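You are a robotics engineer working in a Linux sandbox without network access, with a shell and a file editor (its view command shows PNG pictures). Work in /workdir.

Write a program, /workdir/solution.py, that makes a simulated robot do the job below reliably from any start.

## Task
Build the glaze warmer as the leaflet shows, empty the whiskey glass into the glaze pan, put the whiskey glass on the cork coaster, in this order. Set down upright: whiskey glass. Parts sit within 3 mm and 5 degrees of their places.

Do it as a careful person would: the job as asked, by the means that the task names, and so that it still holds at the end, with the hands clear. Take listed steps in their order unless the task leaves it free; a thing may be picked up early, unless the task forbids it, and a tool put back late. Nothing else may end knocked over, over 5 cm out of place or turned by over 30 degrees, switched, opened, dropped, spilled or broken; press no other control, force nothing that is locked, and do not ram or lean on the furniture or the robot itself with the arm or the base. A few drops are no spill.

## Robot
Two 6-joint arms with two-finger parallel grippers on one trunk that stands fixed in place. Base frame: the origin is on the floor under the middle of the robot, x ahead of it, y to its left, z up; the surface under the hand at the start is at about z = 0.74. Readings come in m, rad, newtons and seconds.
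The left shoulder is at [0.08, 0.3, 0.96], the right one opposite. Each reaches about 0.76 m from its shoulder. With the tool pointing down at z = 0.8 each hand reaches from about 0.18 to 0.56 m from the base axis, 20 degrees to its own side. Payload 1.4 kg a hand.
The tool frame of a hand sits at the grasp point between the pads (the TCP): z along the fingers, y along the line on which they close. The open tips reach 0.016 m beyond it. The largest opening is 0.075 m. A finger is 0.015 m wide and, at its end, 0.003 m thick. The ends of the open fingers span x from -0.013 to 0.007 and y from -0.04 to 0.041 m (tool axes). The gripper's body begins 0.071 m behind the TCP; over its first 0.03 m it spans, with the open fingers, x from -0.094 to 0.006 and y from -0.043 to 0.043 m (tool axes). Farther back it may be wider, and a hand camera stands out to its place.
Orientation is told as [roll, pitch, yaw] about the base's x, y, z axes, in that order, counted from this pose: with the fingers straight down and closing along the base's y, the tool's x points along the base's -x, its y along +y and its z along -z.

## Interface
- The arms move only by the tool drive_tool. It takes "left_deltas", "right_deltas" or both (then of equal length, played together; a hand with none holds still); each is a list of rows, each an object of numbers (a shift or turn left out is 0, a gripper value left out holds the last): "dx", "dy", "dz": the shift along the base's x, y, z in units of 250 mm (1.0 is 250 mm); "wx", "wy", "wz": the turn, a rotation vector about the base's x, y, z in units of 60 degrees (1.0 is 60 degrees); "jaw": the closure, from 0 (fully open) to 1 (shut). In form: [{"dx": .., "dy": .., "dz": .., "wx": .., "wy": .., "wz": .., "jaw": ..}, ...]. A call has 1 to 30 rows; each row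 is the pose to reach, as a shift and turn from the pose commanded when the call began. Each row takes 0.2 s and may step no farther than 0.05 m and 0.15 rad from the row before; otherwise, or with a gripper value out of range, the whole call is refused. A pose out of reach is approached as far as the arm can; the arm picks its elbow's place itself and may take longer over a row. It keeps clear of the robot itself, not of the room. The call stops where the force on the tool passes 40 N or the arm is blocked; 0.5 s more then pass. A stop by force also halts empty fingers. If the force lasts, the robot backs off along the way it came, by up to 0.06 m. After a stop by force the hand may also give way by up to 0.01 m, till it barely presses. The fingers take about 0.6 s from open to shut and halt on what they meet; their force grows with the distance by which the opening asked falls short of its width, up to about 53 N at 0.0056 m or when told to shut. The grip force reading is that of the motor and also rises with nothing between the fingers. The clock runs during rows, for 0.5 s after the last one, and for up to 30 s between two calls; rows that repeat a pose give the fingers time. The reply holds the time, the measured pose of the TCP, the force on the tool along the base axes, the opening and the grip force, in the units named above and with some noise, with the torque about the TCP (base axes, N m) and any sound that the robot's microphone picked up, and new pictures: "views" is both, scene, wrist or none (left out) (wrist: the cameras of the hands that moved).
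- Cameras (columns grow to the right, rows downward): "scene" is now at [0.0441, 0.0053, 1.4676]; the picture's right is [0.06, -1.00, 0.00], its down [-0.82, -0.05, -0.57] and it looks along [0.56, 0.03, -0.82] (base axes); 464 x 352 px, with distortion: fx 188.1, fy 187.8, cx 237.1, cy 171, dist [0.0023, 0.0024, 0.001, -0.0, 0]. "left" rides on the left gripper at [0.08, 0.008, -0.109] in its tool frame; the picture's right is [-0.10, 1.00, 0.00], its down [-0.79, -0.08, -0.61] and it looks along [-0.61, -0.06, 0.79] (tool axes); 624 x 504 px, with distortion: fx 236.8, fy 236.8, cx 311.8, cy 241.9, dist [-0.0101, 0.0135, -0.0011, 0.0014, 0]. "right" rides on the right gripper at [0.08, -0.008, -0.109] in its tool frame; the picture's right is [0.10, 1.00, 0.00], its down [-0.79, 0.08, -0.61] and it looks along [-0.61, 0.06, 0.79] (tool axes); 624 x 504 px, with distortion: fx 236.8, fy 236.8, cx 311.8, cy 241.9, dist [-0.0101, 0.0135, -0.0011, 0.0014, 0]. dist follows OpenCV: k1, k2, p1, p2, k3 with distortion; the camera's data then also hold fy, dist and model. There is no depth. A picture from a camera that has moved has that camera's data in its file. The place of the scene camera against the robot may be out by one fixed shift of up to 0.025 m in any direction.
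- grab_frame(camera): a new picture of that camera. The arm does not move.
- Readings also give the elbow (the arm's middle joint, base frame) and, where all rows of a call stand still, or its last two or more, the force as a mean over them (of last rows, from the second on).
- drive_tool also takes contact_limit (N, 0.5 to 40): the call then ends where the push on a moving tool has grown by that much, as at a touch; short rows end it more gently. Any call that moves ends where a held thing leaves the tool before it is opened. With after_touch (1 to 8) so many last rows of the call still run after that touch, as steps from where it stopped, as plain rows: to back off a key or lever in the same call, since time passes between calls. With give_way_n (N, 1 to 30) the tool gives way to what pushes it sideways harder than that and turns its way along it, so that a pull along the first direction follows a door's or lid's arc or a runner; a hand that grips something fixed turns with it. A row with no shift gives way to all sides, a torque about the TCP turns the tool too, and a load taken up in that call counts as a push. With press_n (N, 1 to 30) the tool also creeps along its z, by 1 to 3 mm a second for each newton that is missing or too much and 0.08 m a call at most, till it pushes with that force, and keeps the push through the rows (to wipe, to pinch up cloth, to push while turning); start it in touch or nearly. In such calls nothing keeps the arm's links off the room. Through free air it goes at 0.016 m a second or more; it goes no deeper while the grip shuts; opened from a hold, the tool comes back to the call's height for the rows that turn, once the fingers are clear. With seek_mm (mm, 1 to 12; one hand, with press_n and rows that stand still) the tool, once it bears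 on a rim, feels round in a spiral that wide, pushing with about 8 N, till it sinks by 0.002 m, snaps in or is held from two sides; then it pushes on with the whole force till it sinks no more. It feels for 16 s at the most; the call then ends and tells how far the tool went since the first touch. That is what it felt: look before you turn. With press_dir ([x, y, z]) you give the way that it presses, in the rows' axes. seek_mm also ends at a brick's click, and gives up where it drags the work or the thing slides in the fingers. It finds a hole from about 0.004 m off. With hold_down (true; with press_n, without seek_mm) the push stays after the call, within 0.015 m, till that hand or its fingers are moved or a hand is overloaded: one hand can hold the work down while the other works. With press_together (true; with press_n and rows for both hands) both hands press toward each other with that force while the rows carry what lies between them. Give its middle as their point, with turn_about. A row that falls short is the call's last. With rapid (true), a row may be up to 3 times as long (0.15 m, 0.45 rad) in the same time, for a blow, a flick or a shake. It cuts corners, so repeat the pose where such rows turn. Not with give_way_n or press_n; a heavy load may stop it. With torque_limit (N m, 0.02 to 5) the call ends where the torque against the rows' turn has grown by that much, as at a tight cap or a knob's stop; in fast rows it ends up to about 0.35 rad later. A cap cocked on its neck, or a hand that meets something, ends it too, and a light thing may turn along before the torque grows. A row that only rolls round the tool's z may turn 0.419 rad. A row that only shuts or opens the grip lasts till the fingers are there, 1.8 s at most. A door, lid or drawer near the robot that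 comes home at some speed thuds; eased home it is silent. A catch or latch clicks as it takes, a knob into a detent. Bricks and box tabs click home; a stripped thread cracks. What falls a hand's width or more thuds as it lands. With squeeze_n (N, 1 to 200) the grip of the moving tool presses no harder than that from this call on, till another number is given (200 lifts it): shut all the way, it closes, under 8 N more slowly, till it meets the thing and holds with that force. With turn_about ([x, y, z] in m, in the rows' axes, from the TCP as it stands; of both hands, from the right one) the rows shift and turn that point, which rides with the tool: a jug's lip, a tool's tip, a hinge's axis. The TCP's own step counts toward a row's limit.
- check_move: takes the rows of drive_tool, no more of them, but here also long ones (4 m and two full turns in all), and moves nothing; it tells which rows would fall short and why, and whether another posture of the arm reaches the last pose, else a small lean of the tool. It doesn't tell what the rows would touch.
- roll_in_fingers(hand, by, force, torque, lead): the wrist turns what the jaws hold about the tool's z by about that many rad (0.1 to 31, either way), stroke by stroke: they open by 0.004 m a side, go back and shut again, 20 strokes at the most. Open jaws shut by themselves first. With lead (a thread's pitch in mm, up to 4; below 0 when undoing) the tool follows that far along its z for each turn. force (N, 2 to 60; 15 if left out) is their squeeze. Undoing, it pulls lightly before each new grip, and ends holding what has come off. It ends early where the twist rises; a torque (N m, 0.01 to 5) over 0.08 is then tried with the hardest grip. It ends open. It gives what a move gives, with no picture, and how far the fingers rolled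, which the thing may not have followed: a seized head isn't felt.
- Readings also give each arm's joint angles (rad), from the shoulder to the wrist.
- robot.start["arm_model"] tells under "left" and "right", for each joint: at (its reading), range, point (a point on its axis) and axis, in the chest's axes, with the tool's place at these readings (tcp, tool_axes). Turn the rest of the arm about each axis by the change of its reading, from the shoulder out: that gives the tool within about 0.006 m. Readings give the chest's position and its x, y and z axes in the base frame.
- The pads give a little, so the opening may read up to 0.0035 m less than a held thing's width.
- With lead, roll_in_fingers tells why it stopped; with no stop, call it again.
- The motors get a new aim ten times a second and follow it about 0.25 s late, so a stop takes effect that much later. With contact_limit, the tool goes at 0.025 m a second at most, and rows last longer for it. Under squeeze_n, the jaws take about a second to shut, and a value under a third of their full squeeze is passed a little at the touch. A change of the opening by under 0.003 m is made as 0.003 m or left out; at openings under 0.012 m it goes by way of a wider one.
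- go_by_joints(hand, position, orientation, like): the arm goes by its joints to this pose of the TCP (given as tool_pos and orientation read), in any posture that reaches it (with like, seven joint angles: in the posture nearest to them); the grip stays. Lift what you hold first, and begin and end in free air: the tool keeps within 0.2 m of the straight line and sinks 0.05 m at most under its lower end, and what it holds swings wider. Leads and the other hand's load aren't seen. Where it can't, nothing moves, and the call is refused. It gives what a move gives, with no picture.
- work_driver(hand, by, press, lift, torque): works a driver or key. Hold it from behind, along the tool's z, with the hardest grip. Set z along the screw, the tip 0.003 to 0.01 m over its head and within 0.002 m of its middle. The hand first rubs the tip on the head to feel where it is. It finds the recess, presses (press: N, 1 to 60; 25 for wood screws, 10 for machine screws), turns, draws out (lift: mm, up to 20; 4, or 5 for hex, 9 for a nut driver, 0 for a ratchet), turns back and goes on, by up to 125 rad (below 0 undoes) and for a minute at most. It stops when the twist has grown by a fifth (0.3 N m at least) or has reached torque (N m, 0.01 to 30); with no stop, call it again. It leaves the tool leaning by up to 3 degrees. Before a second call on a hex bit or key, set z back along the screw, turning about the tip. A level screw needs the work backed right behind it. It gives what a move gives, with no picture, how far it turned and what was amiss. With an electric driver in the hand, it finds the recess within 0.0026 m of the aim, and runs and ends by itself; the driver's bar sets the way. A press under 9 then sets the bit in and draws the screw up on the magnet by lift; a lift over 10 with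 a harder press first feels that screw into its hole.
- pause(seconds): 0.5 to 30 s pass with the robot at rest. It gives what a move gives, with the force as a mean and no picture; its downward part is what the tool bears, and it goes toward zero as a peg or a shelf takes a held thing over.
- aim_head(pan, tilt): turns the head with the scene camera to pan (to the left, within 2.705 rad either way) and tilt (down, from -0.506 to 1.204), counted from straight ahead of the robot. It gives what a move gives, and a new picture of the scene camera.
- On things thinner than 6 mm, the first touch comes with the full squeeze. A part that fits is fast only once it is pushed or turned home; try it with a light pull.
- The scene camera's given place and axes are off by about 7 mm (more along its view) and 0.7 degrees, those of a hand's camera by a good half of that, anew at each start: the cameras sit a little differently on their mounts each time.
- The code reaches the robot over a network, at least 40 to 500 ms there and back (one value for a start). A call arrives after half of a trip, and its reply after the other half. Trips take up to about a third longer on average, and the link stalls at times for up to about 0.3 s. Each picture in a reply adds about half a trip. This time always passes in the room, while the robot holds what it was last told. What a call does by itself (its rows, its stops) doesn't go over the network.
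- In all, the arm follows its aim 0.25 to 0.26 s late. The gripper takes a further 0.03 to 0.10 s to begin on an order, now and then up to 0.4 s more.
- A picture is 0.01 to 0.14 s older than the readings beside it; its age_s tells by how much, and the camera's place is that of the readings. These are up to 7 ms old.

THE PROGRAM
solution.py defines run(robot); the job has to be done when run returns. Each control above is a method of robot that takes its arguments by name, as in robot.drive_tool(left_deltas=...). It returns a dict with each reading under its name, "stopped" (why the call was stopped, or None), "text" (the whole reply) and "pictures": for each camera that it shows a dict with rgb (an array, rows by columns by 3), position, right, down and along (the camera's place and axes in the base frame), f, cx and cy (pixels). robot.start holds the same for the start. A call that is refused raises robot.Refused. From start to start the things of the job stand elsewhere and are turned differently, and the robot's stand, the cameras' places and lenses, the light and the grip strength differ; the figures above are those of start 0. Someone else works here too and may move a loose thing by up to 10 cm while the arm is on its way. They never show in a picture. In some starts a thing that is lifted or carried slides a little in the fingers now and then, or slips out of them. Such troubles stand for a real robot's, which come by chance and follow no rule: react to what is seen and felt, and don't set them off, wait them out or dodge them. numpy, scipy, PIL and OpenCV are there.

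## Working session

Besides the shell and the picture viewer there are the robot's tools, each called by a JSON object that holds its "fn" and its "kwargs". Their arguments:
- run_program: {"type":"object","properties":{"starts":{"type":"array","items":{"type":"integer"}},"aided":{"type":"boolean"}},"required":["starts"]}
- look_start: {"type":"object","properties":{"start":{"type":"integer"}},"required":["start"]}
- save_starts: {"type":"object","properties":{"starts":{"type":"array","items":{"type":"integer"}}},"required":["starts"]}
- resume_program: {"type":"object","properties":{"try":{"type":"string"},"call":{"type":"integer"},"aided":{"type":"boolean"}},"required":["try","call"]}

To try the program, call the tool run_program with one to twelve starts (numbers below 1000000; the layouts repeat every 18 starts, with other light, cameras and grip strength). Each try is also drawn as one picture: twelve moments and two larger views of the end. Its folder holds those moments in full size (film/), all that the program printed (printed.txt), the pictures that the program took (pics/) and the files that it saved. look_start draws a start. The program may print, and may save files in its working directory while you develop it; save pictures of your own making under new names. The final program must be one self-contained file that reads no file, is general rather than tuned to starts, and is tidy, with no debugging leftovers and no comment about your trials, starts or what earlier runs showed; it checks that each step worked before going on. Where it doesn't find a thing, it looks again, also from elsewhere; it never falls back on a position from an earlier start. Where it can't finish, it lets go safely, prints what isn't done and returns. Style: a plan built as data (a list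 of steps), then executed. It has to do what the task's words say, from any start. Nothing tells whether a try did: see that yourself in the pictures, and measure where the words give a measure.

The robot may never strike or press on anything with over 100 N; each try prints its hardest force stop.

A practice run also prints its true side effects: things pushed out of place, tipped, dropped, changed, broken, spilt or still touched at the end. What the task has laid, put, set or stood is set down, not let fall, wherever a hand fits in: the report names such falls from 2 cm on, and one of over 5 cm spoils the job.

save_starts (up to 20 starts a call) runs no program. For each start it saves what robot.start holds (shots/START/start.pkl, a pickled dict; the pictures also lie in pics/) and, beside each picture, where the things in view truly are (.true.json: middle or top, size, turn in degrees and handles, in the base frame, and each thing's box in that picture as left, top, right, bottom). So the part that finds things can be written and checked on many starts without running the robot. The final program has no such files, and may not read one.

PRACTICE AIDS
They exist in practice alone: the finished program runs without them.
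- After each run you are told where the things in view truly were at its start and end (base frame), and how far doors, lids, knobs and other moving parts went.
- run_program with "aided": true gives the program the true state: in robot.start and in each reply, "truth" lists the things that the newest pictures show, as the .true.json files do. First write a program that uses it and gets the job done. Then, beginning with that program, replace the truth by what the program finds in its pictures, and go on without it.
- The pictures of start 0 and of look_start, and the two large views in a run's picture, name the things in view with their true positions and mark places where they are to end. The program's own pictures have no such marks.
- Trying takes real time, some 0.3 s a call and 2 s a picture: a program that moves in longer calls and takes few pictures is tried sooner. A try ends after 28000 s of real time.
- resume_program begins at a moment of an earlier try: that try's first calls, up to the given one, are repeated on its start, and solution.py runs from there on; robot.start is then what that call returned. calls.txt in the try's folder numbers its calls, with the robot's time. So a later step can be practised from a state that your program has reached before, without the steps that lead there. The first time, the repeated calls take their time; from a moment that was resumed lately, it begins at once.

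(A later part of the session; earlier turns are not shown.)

```bash
cd /workdir; mkdir -p dev; cat > dev/lib0.py <<'EOF'
import numpy as np, cv2, pickle, json
from scipy.spatial.transform import Rotation as Rot
R0=np.diag([-1.,1.,-1.])
def rv(v): return Rot.from_rotvec(np.asarray(v,float)).as_matrix()
def logR(R): return Rot.from_matrix(R).as_rotvec()
def rpy2R(o): return Rot.from_euler('xyz',o).as_matrix()@R0
def R2rpy(R): return Rot.from_matrix(R@R0).as_euler('xyz')
def D(r=0,p=0,y=0): return rpy2R(np.radians([r,p,y]))
LOG=[]
class Bot:
    def __init__(s,robot):
        s.r=robot; s.last=robot.start; s.n=0
    def pose(s,h): return np.array(s.last[h+'_tool_pos']),rpy2R(s.last[h+'_orientation'])
    def rec(s,rep,tag=''):
        s.last=rep; LOG.append((tag,rep)); return rep
    def delta(s,h,dp,dw=(0,0,0),jaw=None,step=0.04,astep=0.12,hold=1,**kw):
        dp=np.asarray(dp,float);dw=np.asarray(dw,float)
        n=max(1,int(np.ceil(max(np.linalg.norm(dp)/step,np.linalg.norm(dw)/astep))))
        assert n+hold<=30,n
        rows=[]
        for i in list(range(1,n+1))+[n]*hold:
            p=dp*i/n/0.25; w=dw*i/n/np.radians(60)
            r=dict(dx=p[0],dy=p[1],dz=p[2],wx=w[0],wy=w[1],wz=w[2])
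            if jaw is not None: r['jaw']=jaw
            rows.append({k:float(v) for k,v in r.items()})
        return s.rec(s.r.drive_tool(**{h+'_deltas':rows},**kw))
    def goto(s,h,p,R,it=1,**kw):
        for k in range(it):
            p0,Ra=s.pose(h)
            rep=s.delta(h,np.asarray(p)-p0,logR(R@Ra.T),**kw)
        return rep
    def show(s,h,tag=''):
        l=s.last
        print(tag,h,'t',l['time_s'],'p',l[h+'_tool_pos'],'o',np.degrees(l[h+'_orientation']).round(1),'F',l[h+'_contact_force'],'op',l[h+'_opening'],'q',l[h+'_joint angles'],'stop',l['stopped'])
    def pic(s,c,tag=''):
        rep=s.r.grab_frame(camera=c); LOG.append((tag,rep)); return rep
def save():
    pickle.dump(LOG,open('log.pkl','wb'))
EOF
cat > dev/e1.py <<'EOF'
def run(robot):
    b=Bot(robot)
    print([k for k in robot.start], robot.start.get('truth'))
    print([a for a in dir(robot) if not a.startswith('_')])
    h='right'
    b.goto(h,[0.45,-0.1,1.0],D()); b.show(h); print(b.last['text'])
    r=b.pic(h); print(list(r), r['text'])
    b.goto(h,[0.55,-0.08,1.02],D(0,-30,20)); b.show(h); b.pic(h)
    b.goto(h,[0.62,-0.12,0.95],D(0,-35,20)); b.show(h); b.pic(h)
    b.goto(h,[0.64,-0.18,0.90],D(0,-35,10)); b.show(h); b.pic(h)
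    b.goto(h,[0.64,-0.02,0.90],D(0,-35,10)); b.show(h); b.pic(h)
    b.goto(h,[0.50,-0.085,0.86],D(0,0,0)); b.show(h); b.pic(h)
    b.goto(h,[0.50,-0.085,0.88],D(0,25,0)); b.show(h); b.pic(h)
    b.goto(h,[0.50,-0.27,0.88],D(0,25,0)); b.show(h); b.pic(h)
    b.goto(h,[0.50,-0.27,0.84],D(0,0,0)); b.show(h); b.pic(h)
    b.goto(h,[0.45,-0.27,0.90],D(0,0,0)); b.show(h); b.pic(h)
    b.goto(h,[0.30,-0.265,0.88],D(0,0,0)); b.show(h); b.pic(h)
    b.goto(h,[0.33,-0.265,0.88],D(0,0,90)); b.show(h); b.pic(h)
    b.goto(h,[0.33,-0.265,0.88],D(0,0,0)); b.show(h)
    b.goto(h,[0.33,-0.265,0.88],D(0,0,-90)); b.show(h); b.pic(h)
    save()
EOF
cat dev/lib0.py dev/e1.py > solution.py
```

```text
(no output)
```

{"fn": "run_program", "kwargs": {"starts": [4], "aided": true}}

```text
start 4: the program ran to its end; ended at 30 s after 27 calls; force stops 0; side effects: none; picture: runs/003_start4/film.png
truly, at the start (base frame, m): fuel can middle [0.291, -0.041, 0.772], turned 88.0 degrees; side frame middle [0.308, -0.265, 0.797], turned 0.0 degrees; side frame middle [0.356, -0.265, 0.797], turned 0.0 degrees; top plate middle [0.512, -0.27, 0.774], turned -90.0 degrees; glaze pan middle [0.468, 0.1, 0.794], turned -180.0 degrees; whiskey glass middle [0.275, 0.059, 0.792], turned -56.0 degrees; cork coaster middle [0.287, 0.166, 0.755], turned -3.0 degrees; white prep board middle [0.442, -0.085, 0.754], turned -90.0 degrees; warmer base middle [0.502, -0.085, 0.76], turned -90.0 degrees; glaze warmer leaflet middle [0.748, -0.128, 0.873], turned -91.0 degrees
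truly, at the end (base frame, m): fuel can middle [0.291, -0.041, 0.772], turned 88.0 degrees; side frame middle [0.308, -0.265, 0.797], turned 0.0 degrees; side frame middle [0.356, -0.265, 0.797], turned 0.0 degrees; top plate middle [0.512, -0.27, 0.774], turned -90.0 degrees; glaze pan middle [0.468, 0.1, 0.794], turned -180.0 degrees; whiskey glass middle [0.275, 0.059, 0.792], turned -56.0 degrees; cork coaster middle [0.287, 0.166, 0.755], turned -3.0 degrees; white prep board middle [0.442, -0.085, 0.754], turned -90.0 degrees; warmer base middle [0.502, -0.085, 0.76], turned -90.0 degrees; glaze warmer leaflet middle [0.748, -0.128, 0.873], turned -91.0 degrees
5]
right_opening: 0.075
right_grasp_force: 0.1
right_joint angles: [0.326, 0.723, 0.0, 0.885, 1.529, 1.571, 0.319]
right_elbow: [0.2439, -0.2382, 1.158]
right hand out of reach, approached as far as the arm can: row 5 (row 5: joint 4 at its end (1 is at the shoulder); short by 0.029 m and 0.0 rad)
right joints allow a turn about the tool's z of: [1.745, -2.443]
chest position: [-0.0001, -0.0001, 0.9599]
chest axes: [[1.0, 0.0, 0.0], [0.0, 1.0, 0.0], [0.0, 0.0, 1.0]]
head pan, tilt: [0.002, 1.047]
['stopped', 'text', 'taken', 'truth', 'pictures'] taken
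 right t 3.7 p [0.5281, -0.0932, 1.0091] o [  1.  -25.   15.7] F [1.0, 0.6, 0.3] op 0.075 q [0.419, 0.96, 0.0, 0.29, 1.456, 1.614, 0.131] stop None
 right t 5.4 p [0.6206, -0.1187, 0.9489] o [ -0.1 -35.   20. ] F [-0.4, -0.3, 0.0] op 0.075 q [0.309, 1.031, 0.0, 0.476, 1.023, 1.55, -0.033] stop None
 right t 7.2 p [0.6381, -0.1803, 0.8937] o [ -0.3 -34.3  10.8] F [1.0, 0.2, 0.0] op 0.075 q [0.208, 0.981, 0.0, 0.791, 0.771, 1.587, 0.016] stop None
 right t 8.8 p [0.6397, -0.1041, 0.904] o [  0.4 -35.6  10.4] F [-2.0, -1.5, 0.1] op 0.075 q [0.34, 1.206, 0.0, 0.319, 1.0, 1.656, 0.129] stop None
 right t 9.8 p [0.628, -0.1061, 0.8994] o [  0.5 -32.6   9.2] F [0.0, 1.1, 0.0] op 0.075 q [0.342, 1.206, 0.0, 0.316, 1.054, 1.66, 0.154] stop None
 right t 11.0 p [0.626, -0.1058, 0.8988] o [  0.2 -32.2   9. ] F [-0.5, -0.8, 0.5] op 0.075 q [0.346, 1.213, 0.0, 0.302, 1.072, 1.667, 0.159] stop None
 right t 12.3 p [0.6211, -0.1089, 0.8979] o [  0.3 -30.9   8.9] F [0.2, -0.5, -0.4] op 0.075 q [0.342, 1.227, 0.0, 0.271, 1.112, 1.662, 0.161] stop None
 right t 14.6 p [0.5, -0.2681, 0.8378] o [-0.2  0.  -0.3] F [0.7, -0.9, -0.1] op 0.075 q [0.066, 0.953, 0.0, 0.995, 1.192, 1.574, 0.072] stop None
 right t 16.1 p [0.4503, -0.2717, 0.9009] o [ 0.  -0.3  0.1] F [-0.6, 0.6, 0.9] op 0.075 q [0.065, 0.667, 0.0, 1.25, 1.222, 1.571, 0.065] stop None
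 right t 18.1 p [0.299, -0.2676, 0.881] o [0.  0.4 0.2] F [0.2, 0.3, -0.3] op 0.075 q [0.115, 0.134, 0.0, 2.089, 0.925, 1.569, 0.112] stop None
 right t 22.0 p [0.3292, -0.2619, 0.8787] o [ 0.6 -0.1 89.6] F [0.0, -1.7, 0.0] op 0.075 q [0.293, 0.127, 0.0, 2.105, 0.92, 1.567, -1.271] stop None
 right t 25.9 p [0.3299, -0.2661, 0.8803] o [-0.3  0.2  0.6] F [-1.3, -0.5, 0.2] op 0.075 q [0.112, 0.243, 0.0, 1.958, 0.946, 1.574, 0.103] stop None
 right t 29.5 p [0.3313, -0.2651, 0.8792] o [ -0.2   0.  -90.2] F [-0.7, 0.1, -0.5] op 0.075 q [-0.033, 0.084, 0.0, 2.15, 0.913, 1.571, 1.541] stop None
```

```bash
cd /workdir; ls runs/003_start4 runs/003_start4/pics; head -c 2500 runs/003_start4/printed.txt | cut -c1-600; cat runs/003_start4/calls.txt | cut -c1-200 | head -8
```

```text
runs/003_start4:
calls.txt
film
film.png
log.pkl
pics
printed.txt
solution.py

runs/003_start4/pics:
000_left.json
000_left.png
000_right.json
000_right.png
000_scene.json
000_scene.png
002_right.json
002_right.png
004_right.json
004_right.png
007_right.json
007_right.png
009_right.json
009_right.png
011_right.json
011_right.png
013_right.json
013_right.png
016_right.json
016_right.png
018_right.json
018_right.png
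020_right.json
020_right.png
023_right.json
023_right.png
025_right.json
025_right.png
028_right.json
028_right.png
032_right.json
032_right.png
['stopped', 'text', 'time_s', 'left_tool_pos', 'left_orientation', 'left_contact_force', 'left_wrist_torque', 'left_opening', 'left_grasp_force', 'left_joint angles', 'left_elbow', 'right_tool_pos', 'right_orientation', 'right_contact_force', 'right_wrist_torque', 'right_opening', 'right_grasp_force', 'right_joint angles', 'right_elbow', 'chest position', 'chest axes', 'head pan, tilt', 'truth', 'pictures', 'arm_model'] [{'name': 'fuel can', 'centre': [0.291, -0.041, 0.772], 'size': [0.056, 0.056, 0.04], 'yaw': 88.0, 'tilt': 0, 'foot_top_z': [0.752, 0.792]}, {'name': 'side frame', 'centre': [0
['Refused', 'start']
 right t 1.6 p [0.4355, -0.1584, 0.9686] o [ 0.1 -0.3  0.4] F [-2.2, -0.4, -1.1] op 0.075 q [0.326, 0.723, 0.0, 0.885, 1.529, 1.571, 0.319] stop None
time_s: 1.6
left_tool_pos: [0.397, 0.303, 0.8829]
left_orientation: [0.005, 0.005, 0.002]
left_contact_force: [0.6, -0.4, 0.2]
left_wrist_torque: [-0.01, -0.03, 0.0]
left_opening: 0.075
left_grasp_force: 0.0
left_joint angles: [-0.005, 0.473, 0.0, 1.627, 1.045, 1.576, -0.003]
left_elbow: [0.1999, 0.3011, 1.1949]
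right_tool_pos: [0.4355, -0.1584, 0.9686]
right_orientation: [0.002, -0.005, 0.007]
right_contact_force: [-2.2, -0.4, -
1 1.6 s drive_tool
2 1.8 s grab_frame
3 3.7 s drive_tool
4 3.9 s grab_frame
5 5.4 s drive_tool
6 5.6 s grab_frame
7 7.2 s drive_tool
8 7.3 s grab_frame
```

View /workdir/runs/003_start4/film.png

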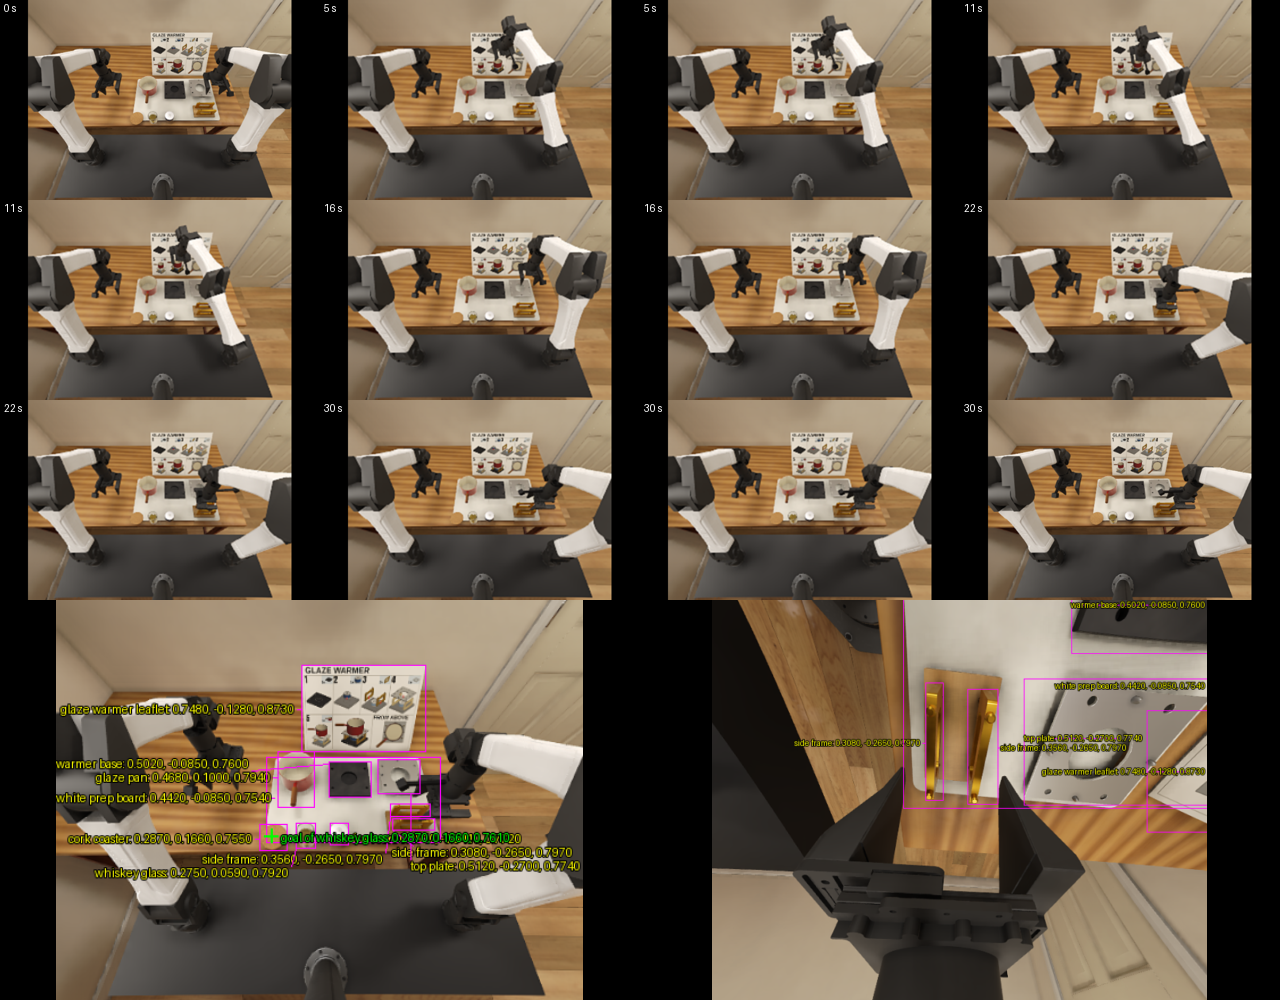

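```bash
cd /workdir; cat > dev/mont.py <<'EOF'
import sys,pickle,cv2,numpy as np
def pics(run):
    L=pickle.load(open(run+'/log.pkl','rb')); out=[]
    for tag,rep in L:
        for c,p in rep.get('pictures',{}).items(): out.append((tag,c,p))
    return out
def mont(ims,name,cols=2,scale=1):
    ims=[cv2.resize(i,None,fx=scale,fy=scale,interpolation=cv2.INTER_CUBIC if scale>1 else cv2.INTER_AREA) for i in ims]
    H=max(i.shape[0] for i in ims);W=max(i.shape[1] for i in ims)
    ims=[cv2.copyMakeBorder(i,0,H-i.shape[0],0,W-i.shape[1],0) for i in ims]
    while len(ims)%cols: ims.append(np.zeros_like(ims[0]))
    cv2.imwrite(name,np.vstack([np.hstack(ims[r:r+cols]) for r in range(0,len(ims),cols)]))
if __name__=='__main__':
    P=pics(sys.argv[1]); idx=eval(sys.argv[2]); cols=int(sys.argv[3]); sc=float(sys.argv[4])
    ims=[]
    for i in idx:
        tag,c,p=P[i]; im=p['rgb'][:,:,::-1].copy()
        if c!='scene': im=im[::-1,::-1].copy()
        cv2.putText(im,f'{i} {tag}',(5,20),0,0.6,(0,0,255),2); ims.append(im)
    mont(ims,'v/m.png',cols,sc); print(len(P))
EOF
python3 dev/mont.py runs/003_start4 "[2,3]" 1 1.8; python3 -c "
import pickle
for t,r in pickle.load(open('runs/003_start4/log.pkl','rb')):
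    for l in r['text'].split('\n'):
        if 'reach' in l or 'short' in l: print(l)
"
```

```text
13
right hand out of reach, approached as far as the arm can: row 5 (row 5: joint 4 at its end (1 is at the shoulder); short by 0.029 m and 0.0 rad)
right hand out of reach, approached as far as the arm can: row 6 (row 6: the arm can't take that pose from this posture; short by 0.027 m and 0.105 rad)
right hand out of reach, approached as far as the arm can: row 3 (row 3: the arm is stretched; short by 0.02 m and 0.0 rad)
right hand out of reach, approached as far as the arm can: row 1 (row 1: the arm can't take that pose from this posture; short by 0.01 m and 0.052 rad)
right hand out of reach, approached as far as the arm can: row 1 (row 1: the arm can't take that pose from this posture; short by 0.013 m and 0.105 rad)
right hand out of reach, approached as far as the arm can: row 1 (row 1: the arm can't take that pose from this posture; short by 0.017 m and 0.087 rad)
```

View /workdir/v/m.png

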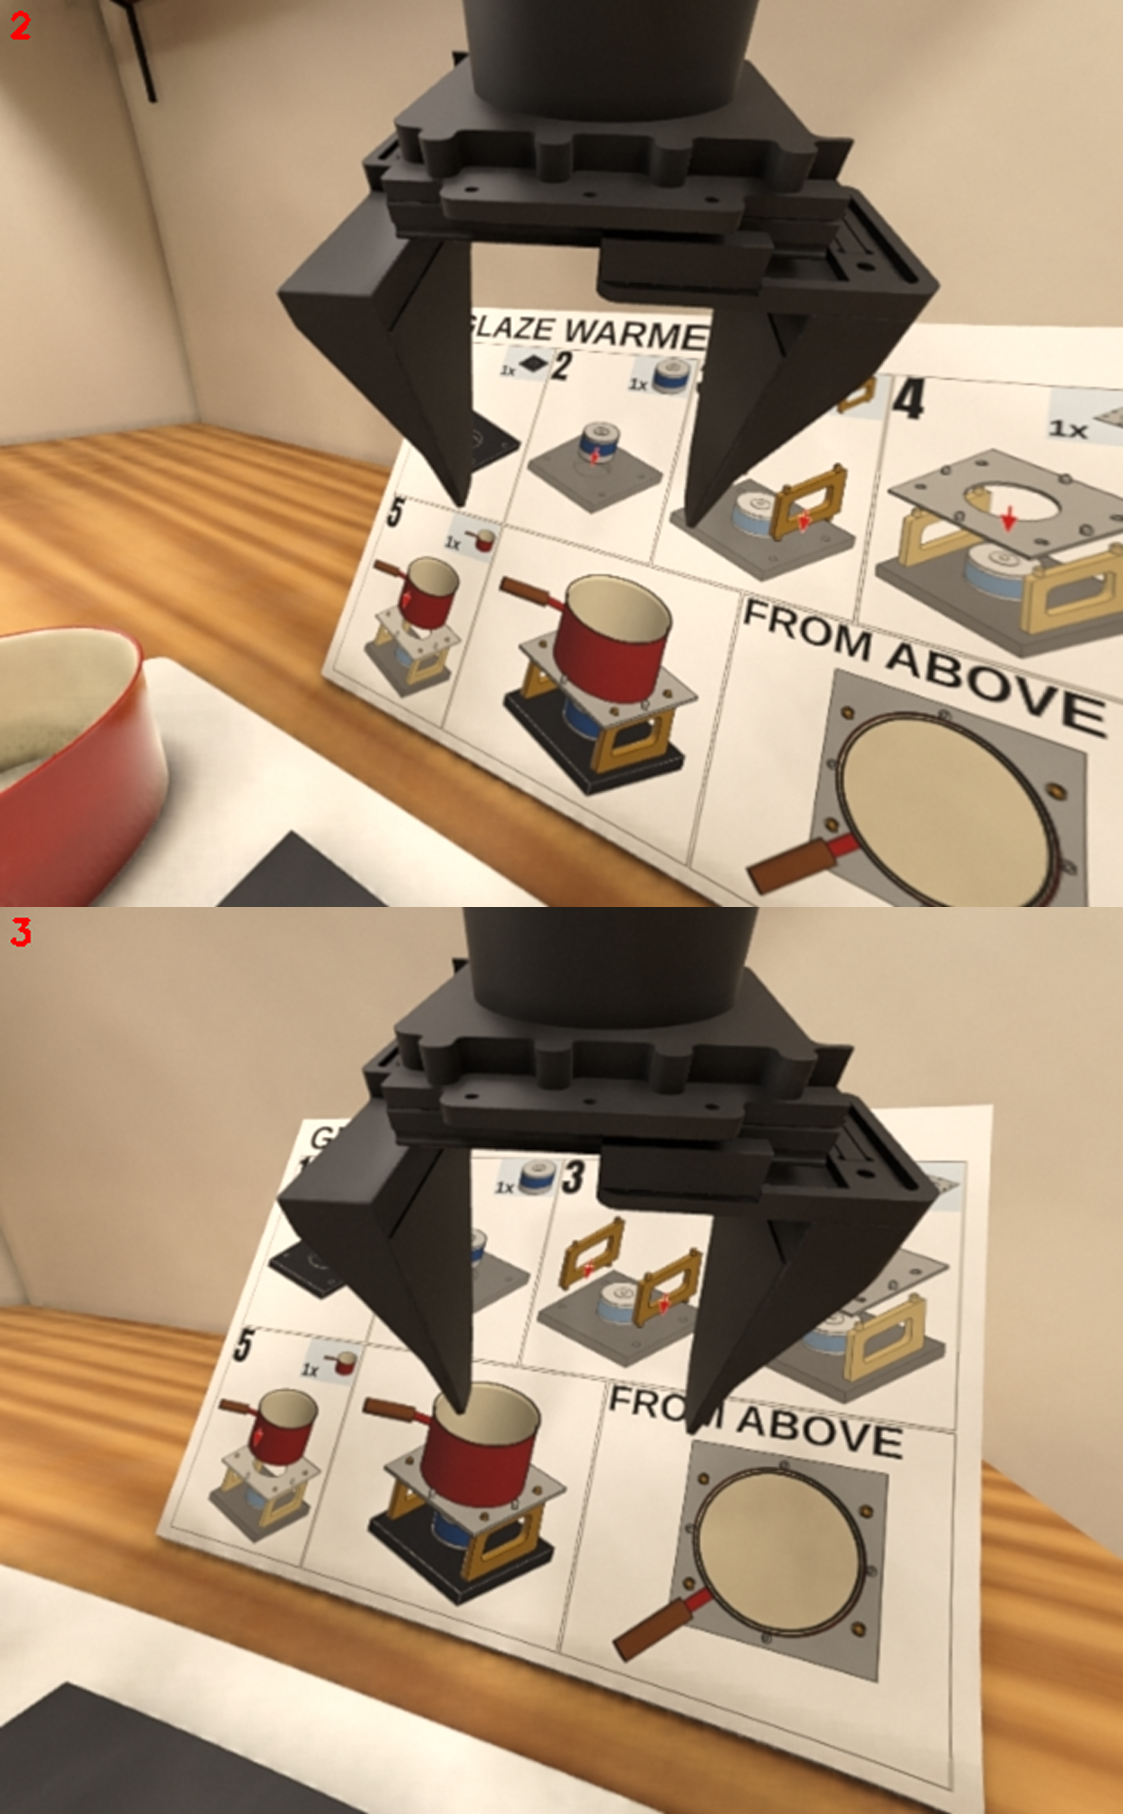

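```bash
cd /workdir; python3 dev/mont.py runs/003_start4 "[0,7,8,9,10,11]" 2 1.2
```

```text
13
```

View /workdir/v/m.png

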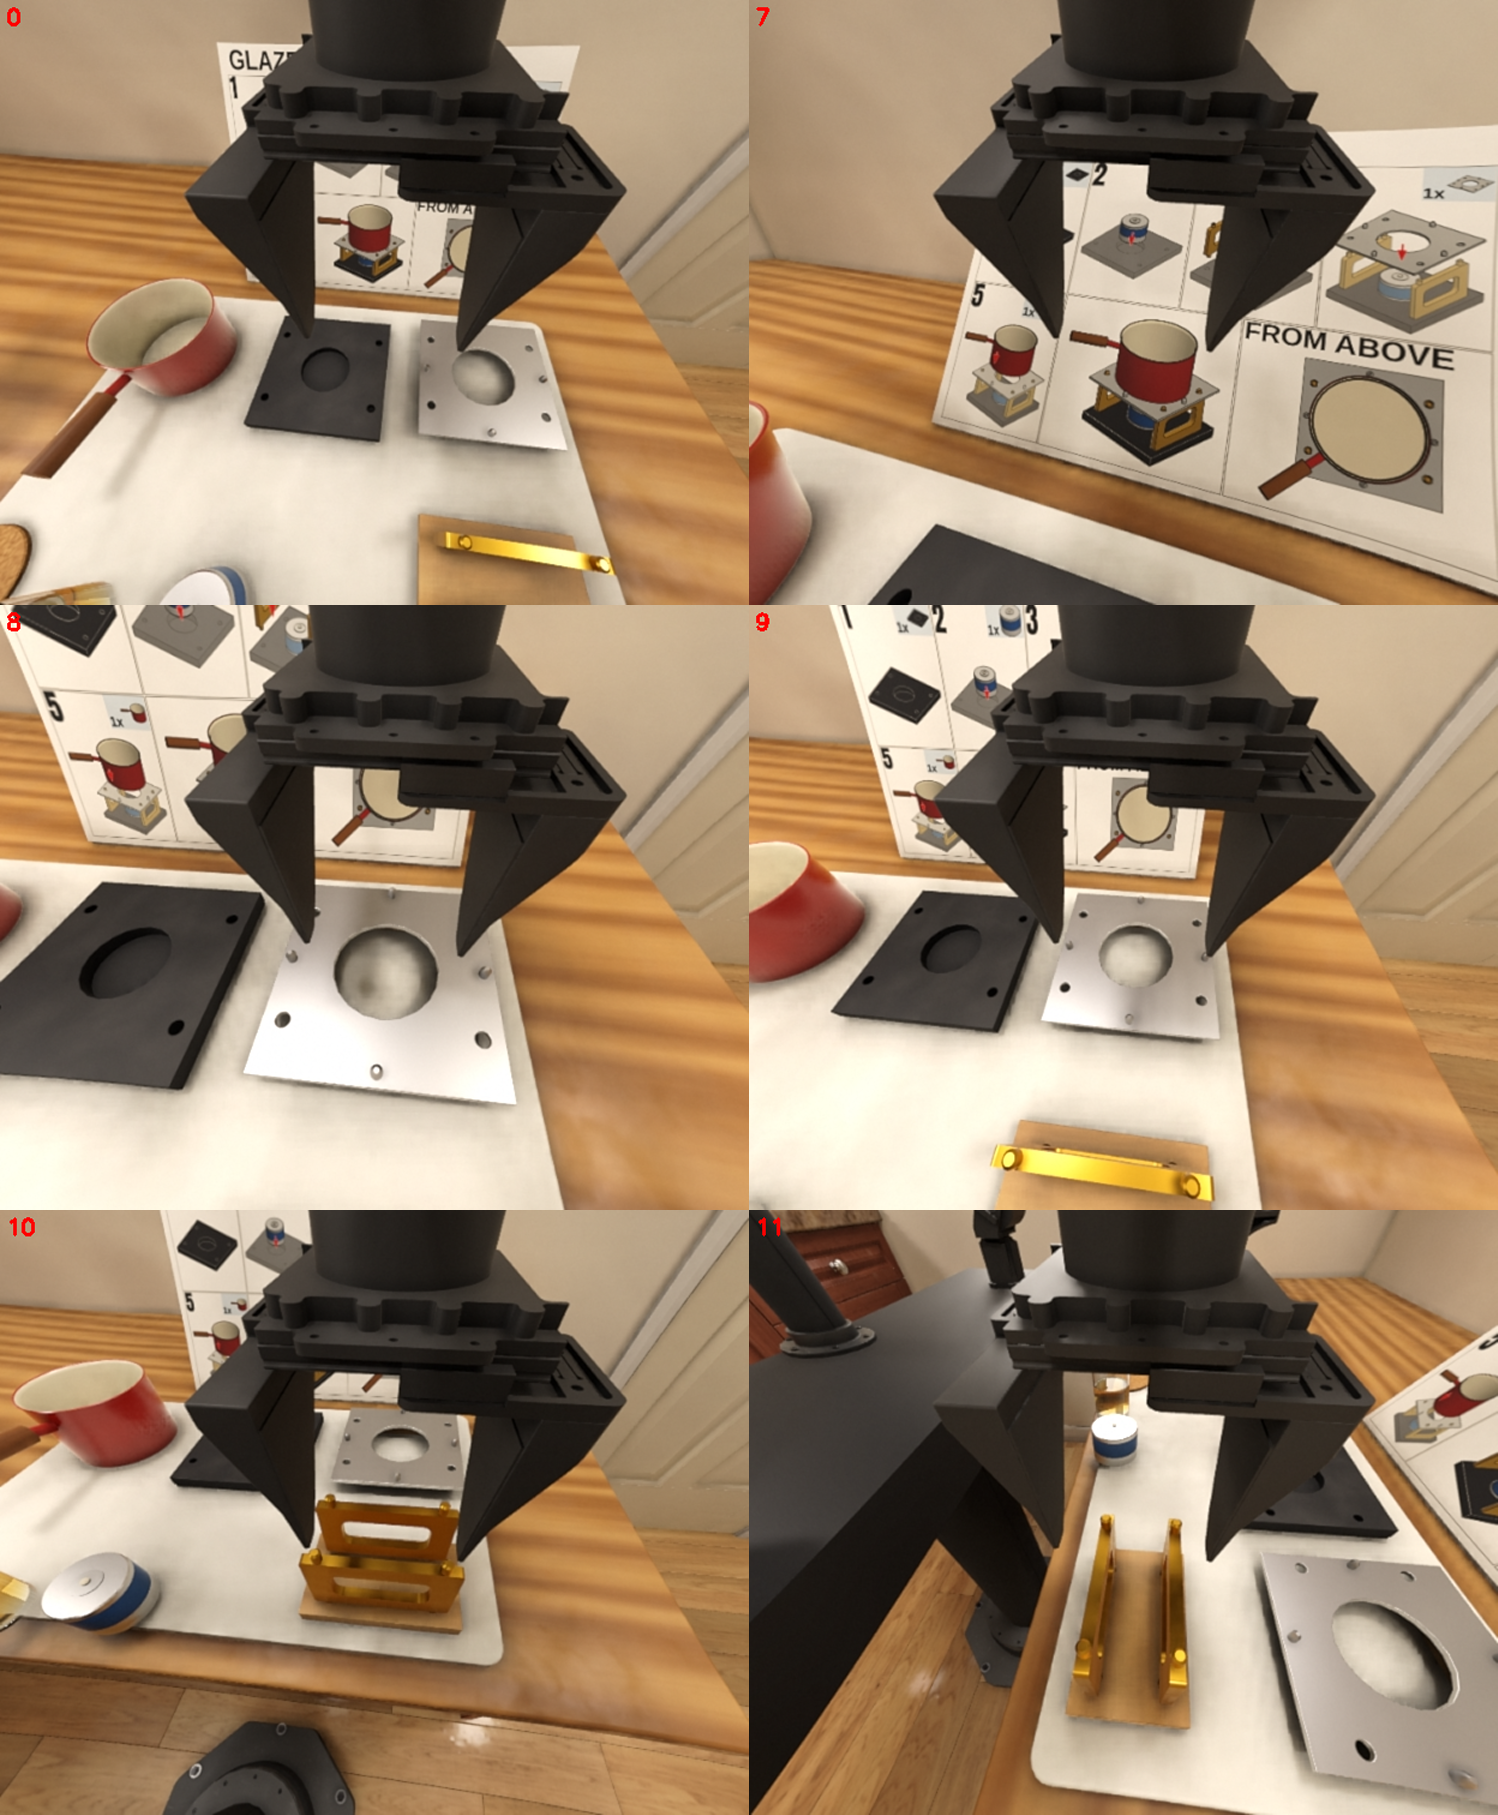

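```bash
cd /workdir; cat >> dev/lib0.py <<'EOF'
JI=[0,1,3,4,5,6]
class Kin:
    def __init__(s,m,chest=(0,0,0.96)):
        s.q0=np.array(m['at'])[JI]; s.lim=np.array(m['range'])[JI]
        s.pt=np.array(m['point'])[JI]+chest; a=np.array(m['axis'])[JI]; s.ax=a/np.linalg.norm(a,axis=1)[:,None]
        s.p0=np.array(m['tcp'])+chest; u,_,vt=np.linalg.svd(np.array(m['tool_axes']).T); s.R0=u@vt
        s.K=[np.cross(np.eye(3),x) for x in s.ax]
    def fk(s,q,full=False):
        R=np.eye(3);t=np.zeros(3);P=np.zeros((6,3));A=np.zeros((6,3))
        for i in range(6):
            P[i]=R@s.pt[i]+t;A[i]=R@s.ax[i]
            d=q[i]-s.q0[i];K=s.K[i];Ri=np.eye(3)+np.sin(d)*K+(1-np.cos(d))*K@K
            t=t+R@(s.pt[i]-Ri@s.pt[i]);R=R@Ri
        p=R@s.p0+t;R=R@s.R0
        return (p,R,P,A) if full else (p,R)
    def ik(s,p,R,q=None,it=60):
        q=np.array(s.q0 if q is None else q,float)
        for k in range(it):
            pp,RR,P,A=s.fk(q,True)
            e=np.r_[p-pp,0.2*logR(R@RR.T)]
            if e@e<1e-9: break
            J=np.vstack([np.cross(A,pp-P).T,0.2*A.T])
            dq=np.linalg.solve(J.T@J+1e-5*np.eye(6),J.T@e)
            q=np.clip(q+dq*min(1,0.4/np.abs(dq).max()),s.lim[:,0],s.lim[:,1])
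        return q,np.linalg.norm(e)
EOF
cat > /tmp/a.py <<'EOF'
exec(open('dev/lib0.py').read())
np.set_printoptions(precision=4,suppress=True,linewidth=160)
d=pickle.load(open('shots/4/start.pkl','rb'))
k=Kin(d['arm_model']['right'])
p,R,P,A=k.fk([0,0,0,0,np.pi/2,0],True);print(p,R,P,A)
for t,r in pickle.load(open('runs/003_start4/log.pkl','rb')):
    if 'time_s' in r:
        p,R=k.fk(np.array(r['right_joint angles'])[JI]); print((p-r['right_tool_pos'])*1000,np.degrees(logR(R@rpy2R(r['right_orientation']).T)))
for z in [0.77,0.80,0.83,0.86,0.90,0.95,1.0]:
    row=[]
    for pit in [20,10,0,-10,-20,-30,-45,-60,-90]:
        q=None;ok=[]
        for r in np.arange(0.3,0.8,0.005):
            q,e=k.ik(np.array([0.06+r,-0.3,z]),D(0,pit,0),q)
            if e<5e-4: ok.append(r)
        row.append(round(max(ok),3) if ok else 0)
    print(z,np.array(row))
EOF
python3 /tmp/a.py
python3 - <<'EOF'
import pickle,cv2,numpy as np
ims=[]
for s in range(18):
    d=pickle.load(open(f'/workdir/shots/{s}/start.pkl','rb'))
    im=d['pictures']['scene']['rgb'][:,:,::-1].copy()
    import json
    t={o['name']:o for o in json.load(open(f'/workdir/shots/{s}/pics/000_scene.true.json'))['things']}
    b=np.array(t['warmer base']['centre'])+[0.235,-0.03,0.09]
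    p=d['pictures']['scene'];v=b-p['position'];u=p['cx']+p['f']*(v@p['right'])/(v@p['along']);w=p['cy']+p['f']*(v@p['down'])/(v@p['along'])
    c=cv2.getRectSubPix(im,(120,70),(float(u),float(w)))
    c=cv2.resize(c,None,fx=3,fy=3,interpolation=cv2.INTER_CUBIC);cv2.putText(c,str(s),(5,20),0,0.7,(0,0,255),2);ims.append(c)
cv2.imwrite('/workdir/v/m.png',np.vstack([np.hstack(ims[r*3:r*3+3]) for r in range(6)]))
EOF
```

```text
[ 0.0639 -0.3     1.7092] [[ 1.      0.0001  0.    ]
 [-0.0001  1.      0.0001]
 [-0.     -0.0001  1.    ]] [[ 0.06   -0.3     0.9191]
 [ 0.08   -0.3     0.96  ]
 [ 0.08   -0.3     1.224 ]
 [ 0.02   -0.2999  1.4689]
 [-0.0196 -0.3     1.5429]
 [ 0.02   -0.2999  1.5782]] [[ 0.      0.      1.    ]
 [-0.      1.      0.    ]
 [-0.      1.     -0.    ]
 [-0.      1.     -0.    ]
 [ 1.      0.     -0.    ]
 [ 0.0001  0.0001  1.    ]]
[-0.0068 -0.1225 -0.3745] [-0.0381  0.0368  0.006 ]
[-0.0727  0.0929  0.0728] [ 0.071  -0.0513  0.0577]
[-0.0244 -0.2063  0.2637] [ 0.0034 -0.0516  0.0151]
[ 0.0791  0.3233 -0.3515] [-0.0142  0.0132 -0.0214]
[-0.0076  0.1518  0.1255] [-0.0008 -0.0357  0.0407]
[ 0.3604 -0.1396  0.499 ] [ 0.0443 -0.1498 -0.0192]
[-0.3006  0.1467  0.1127] [-0.0345 -0.0026  0.081 ]
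[ 0.1423  0.0944 -0.4072] [-0.0316  0.0213 -0.0125]
[ 0.4231 -0.1264  0.2304] [ 0.0585 -0.102  -0.0509]
[-0.4537 -0.0689 -0.6469] [ 0.0043  0.14   -0.1083]
[-0.0161  0.4762 -0.419 ] [ 0.0676 -0.0217  0.0057]
[-0.5269 -0.1481 -0.2655] [-0.0754  0.0658  0.005 ]
[-0.2634  0.4636 -0.0709] [ 0.0771  0.121  -0.1087]
[-0.5294  0.1208 -0.0066] [0.0043 0.0842 0.0063]
0.77 [0.4   0.445 0.49  0.53  0.575 0.615 0.675 0.72  0.   ]
0.8 [0.395 0.44  0.485 0.525 0.57  0.61  0.67  0.72  0.   ]
0.83 [0.38  0.43  0.48  0.52  0.565 0.605 0.67  0.72  0.765]
0.86 [0.365 0.42  0.47  0.51  0.555 0.6   0.665 0.715 0.77 ]
0.9 [0.33  0.395 0.45  0.5   0.545 0.59  0.655 0.71  0.775]
0.95 [0.    0.345 0.415 0.475 0.52  0.565 0.635 0.7   0.775]
1.0 [0.    0.    0.35  0.435 0.49  0.54  0.615 0.68  0.77 ]
```

View /workdir/v/m.png

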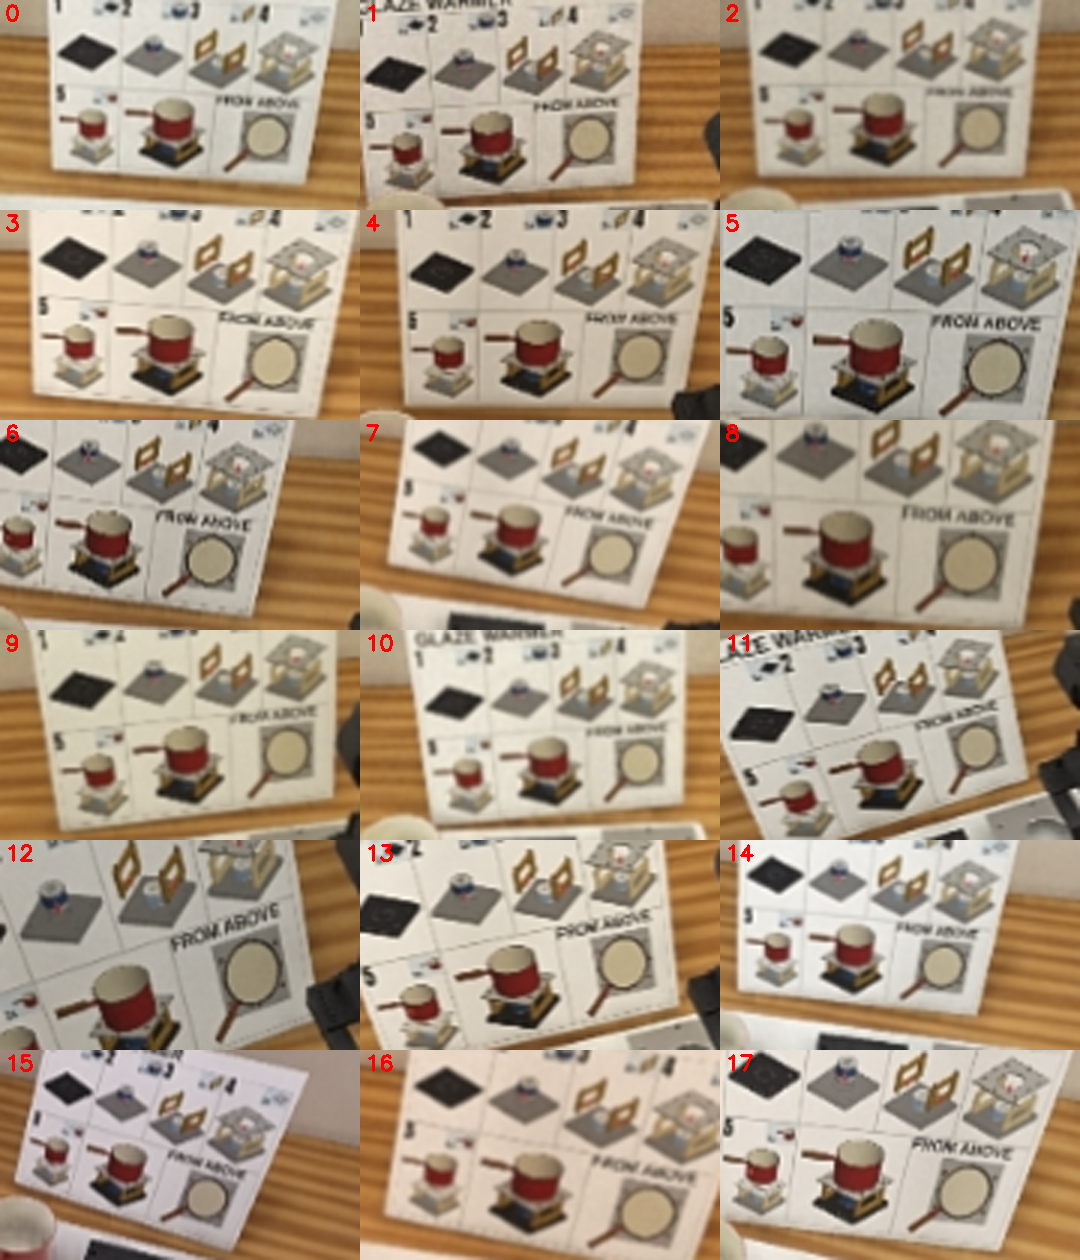

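```bash
cd /workdir
cat >> dev/lib0.py <<'EOF'
def DY(p,y,r=0):
    return rv([0,0,np.radians(y)])@rv([0,np.radians(p),0])@rv([np.radians(r),0,0])@R0
class Bot2(Bot):
    def __init__(s,robot):
        super().__init__(robot)
        s.k={h:Kin(robot.start['arm_model'][h]) for h in('left','right')}
        s.cmd={h:s.pose(h) for h in s.k}
    def q(s,h): return np.array(s.last[h+'_joint angles'])[JI]
    def path(s,h,poses,jaw=None,hold=1,**kw):
        poses=list(poses)+[poses[-1]]*hold
        while poses:
            part,poses=poses[:30],poses[30:]
            p0,Ra=s.cmd[h];rows=[]
            for p,R in part:
                d=(p-p0)/0.25;w=logR(R@Ra.T)/np.radians(60)
                r=dict(dx=d[0],dy=d[1],dz=d[2],wx=w[0],wy=w[1],wz=w[2])
                if jaw is not None:r['jaw']=jaw
                rows.append({k:float(v) for k,v in r.items()})
            rep=s.rec(s.r.drive_tool(**{h+'_deltas':rows},**kw))
            s.cmd[h]=part[-1]
            if rep['stopped'] or 'out of reach' in rep['text']:
                print('STOP',rep['stopped'],[l for l in rep['text'].split('\n') if 'reach' in l]);s.cmd[h]=s.pose(h);break
        return rep
    def line(s,h,p,R=None,step=0.04,astep=0.12,**kw):
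        p0,Ra=s.cmd[h];p=np.asarray(p,float);R=Ra if R is None else R;w=logR(R@Ra.T)
        n=max(1,int(np.ceil(max(np.linalg.norm(p-p0)/step,np.linalg.norm(w)/astep))))
        return s.path(h,[(p0+(p-p0)*i/n,rv(w*i/n)@Ra) for i in range(1,n+1)],**kw)
    def joint(s,h,p,R,**kw):
        k=s.k[h];q0,_=k.ik(*s.cmd[h],s.q(h));q1,e=k.ik(np.asarray(p,float),R,q0)
        if e>1e-3: return None
        for n in range(1,90):
            ps=[k.fk(q0+(q1-q0)*i/n) for i in range(n+1)]
            if all(np.linalg.norm(a[0]-b[0])<0.04 and np.linalg.norm(logR(a[1]@b[1].T))<0.12 for a,b in zip(ps,ps[1:])):break
        zmin=min(ps[0][0][2],ps[-1][0][2])
        if min(a[0][2] for a in ps)<zmin-0.01: 
            ps=[(np.r_[a[0][:2],max(a[0][2],zmin-0.005)],a[1]) for a in ps]
        return s.path(h,ps[1:],**kw)
EOF
cat > dev/e2.py <<'EOF'
def run(robot):
    b=Bot2(robot)
    T={}
    for o in robot.start['truth']: T.setdefault(o['name'],np.array(o['centre']))
    rng=np.random.default_rng(1)
    B=T['warmer base']
    for h,tg in (('right',[B]*14+[T['top plate']]*8+[B+[-0.17,-0.18,0.04]]*8+[T['fuel can']]*3),('left',[B]*14+[T['glaze pan']]*8+[T['whiskey glass']]*5)):
        home=b.cmd[h];k=b.k[h]
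        for t in tg:
            for tr in range(3000):
                R=DY(rng.uniform(-45,15),rng.uniform(-100,100),rng.uniform(-20,20))
                a=np.radians(rng.uniform(10,35))
                v=R@np.array([-np.sin(a),rng.uniform(-0.15,0.15),np.cos(a)])
                p=t-v*rng.uniform(0.15,0.33)-R@np.array([0.08,0,-0.109])
                cam=p+R@np.array([0.08,0,-0.109])
                if p[2]<0.875 or cam[2]<0.91 or p[0]>B[0]+0.06 or p[0]<0.2 or (p[1]>0.12 if h=='right' else p[1]<-0.12):continue
                q,e=k.ik(p,R,b.q(h))
                if e<1e-4 and (np.minimum(q-k.lim[:,0],k.lim[:,1]-q)>0.1).all() and q[2]>0.45 and np.linalg.norm(logR(R@b.cmd[h][1].T))<2:break
            else: continue
            b.joint(h,p,R,views='wrist'); 
            print(h,(np.array(b.last[h+'_tool_pos'])-p).round(4)*1000,np.degrees(logR(b.pose(h)[1]@R.T)).round(1),b.last[h+'_contact_force'])
        b.joint(h,*home)
    LOG.append(('start',robot.start))
    save()
EOF
cat dev/lib0.py dev/e2.py > solution.py
```

```text
(no output)
```

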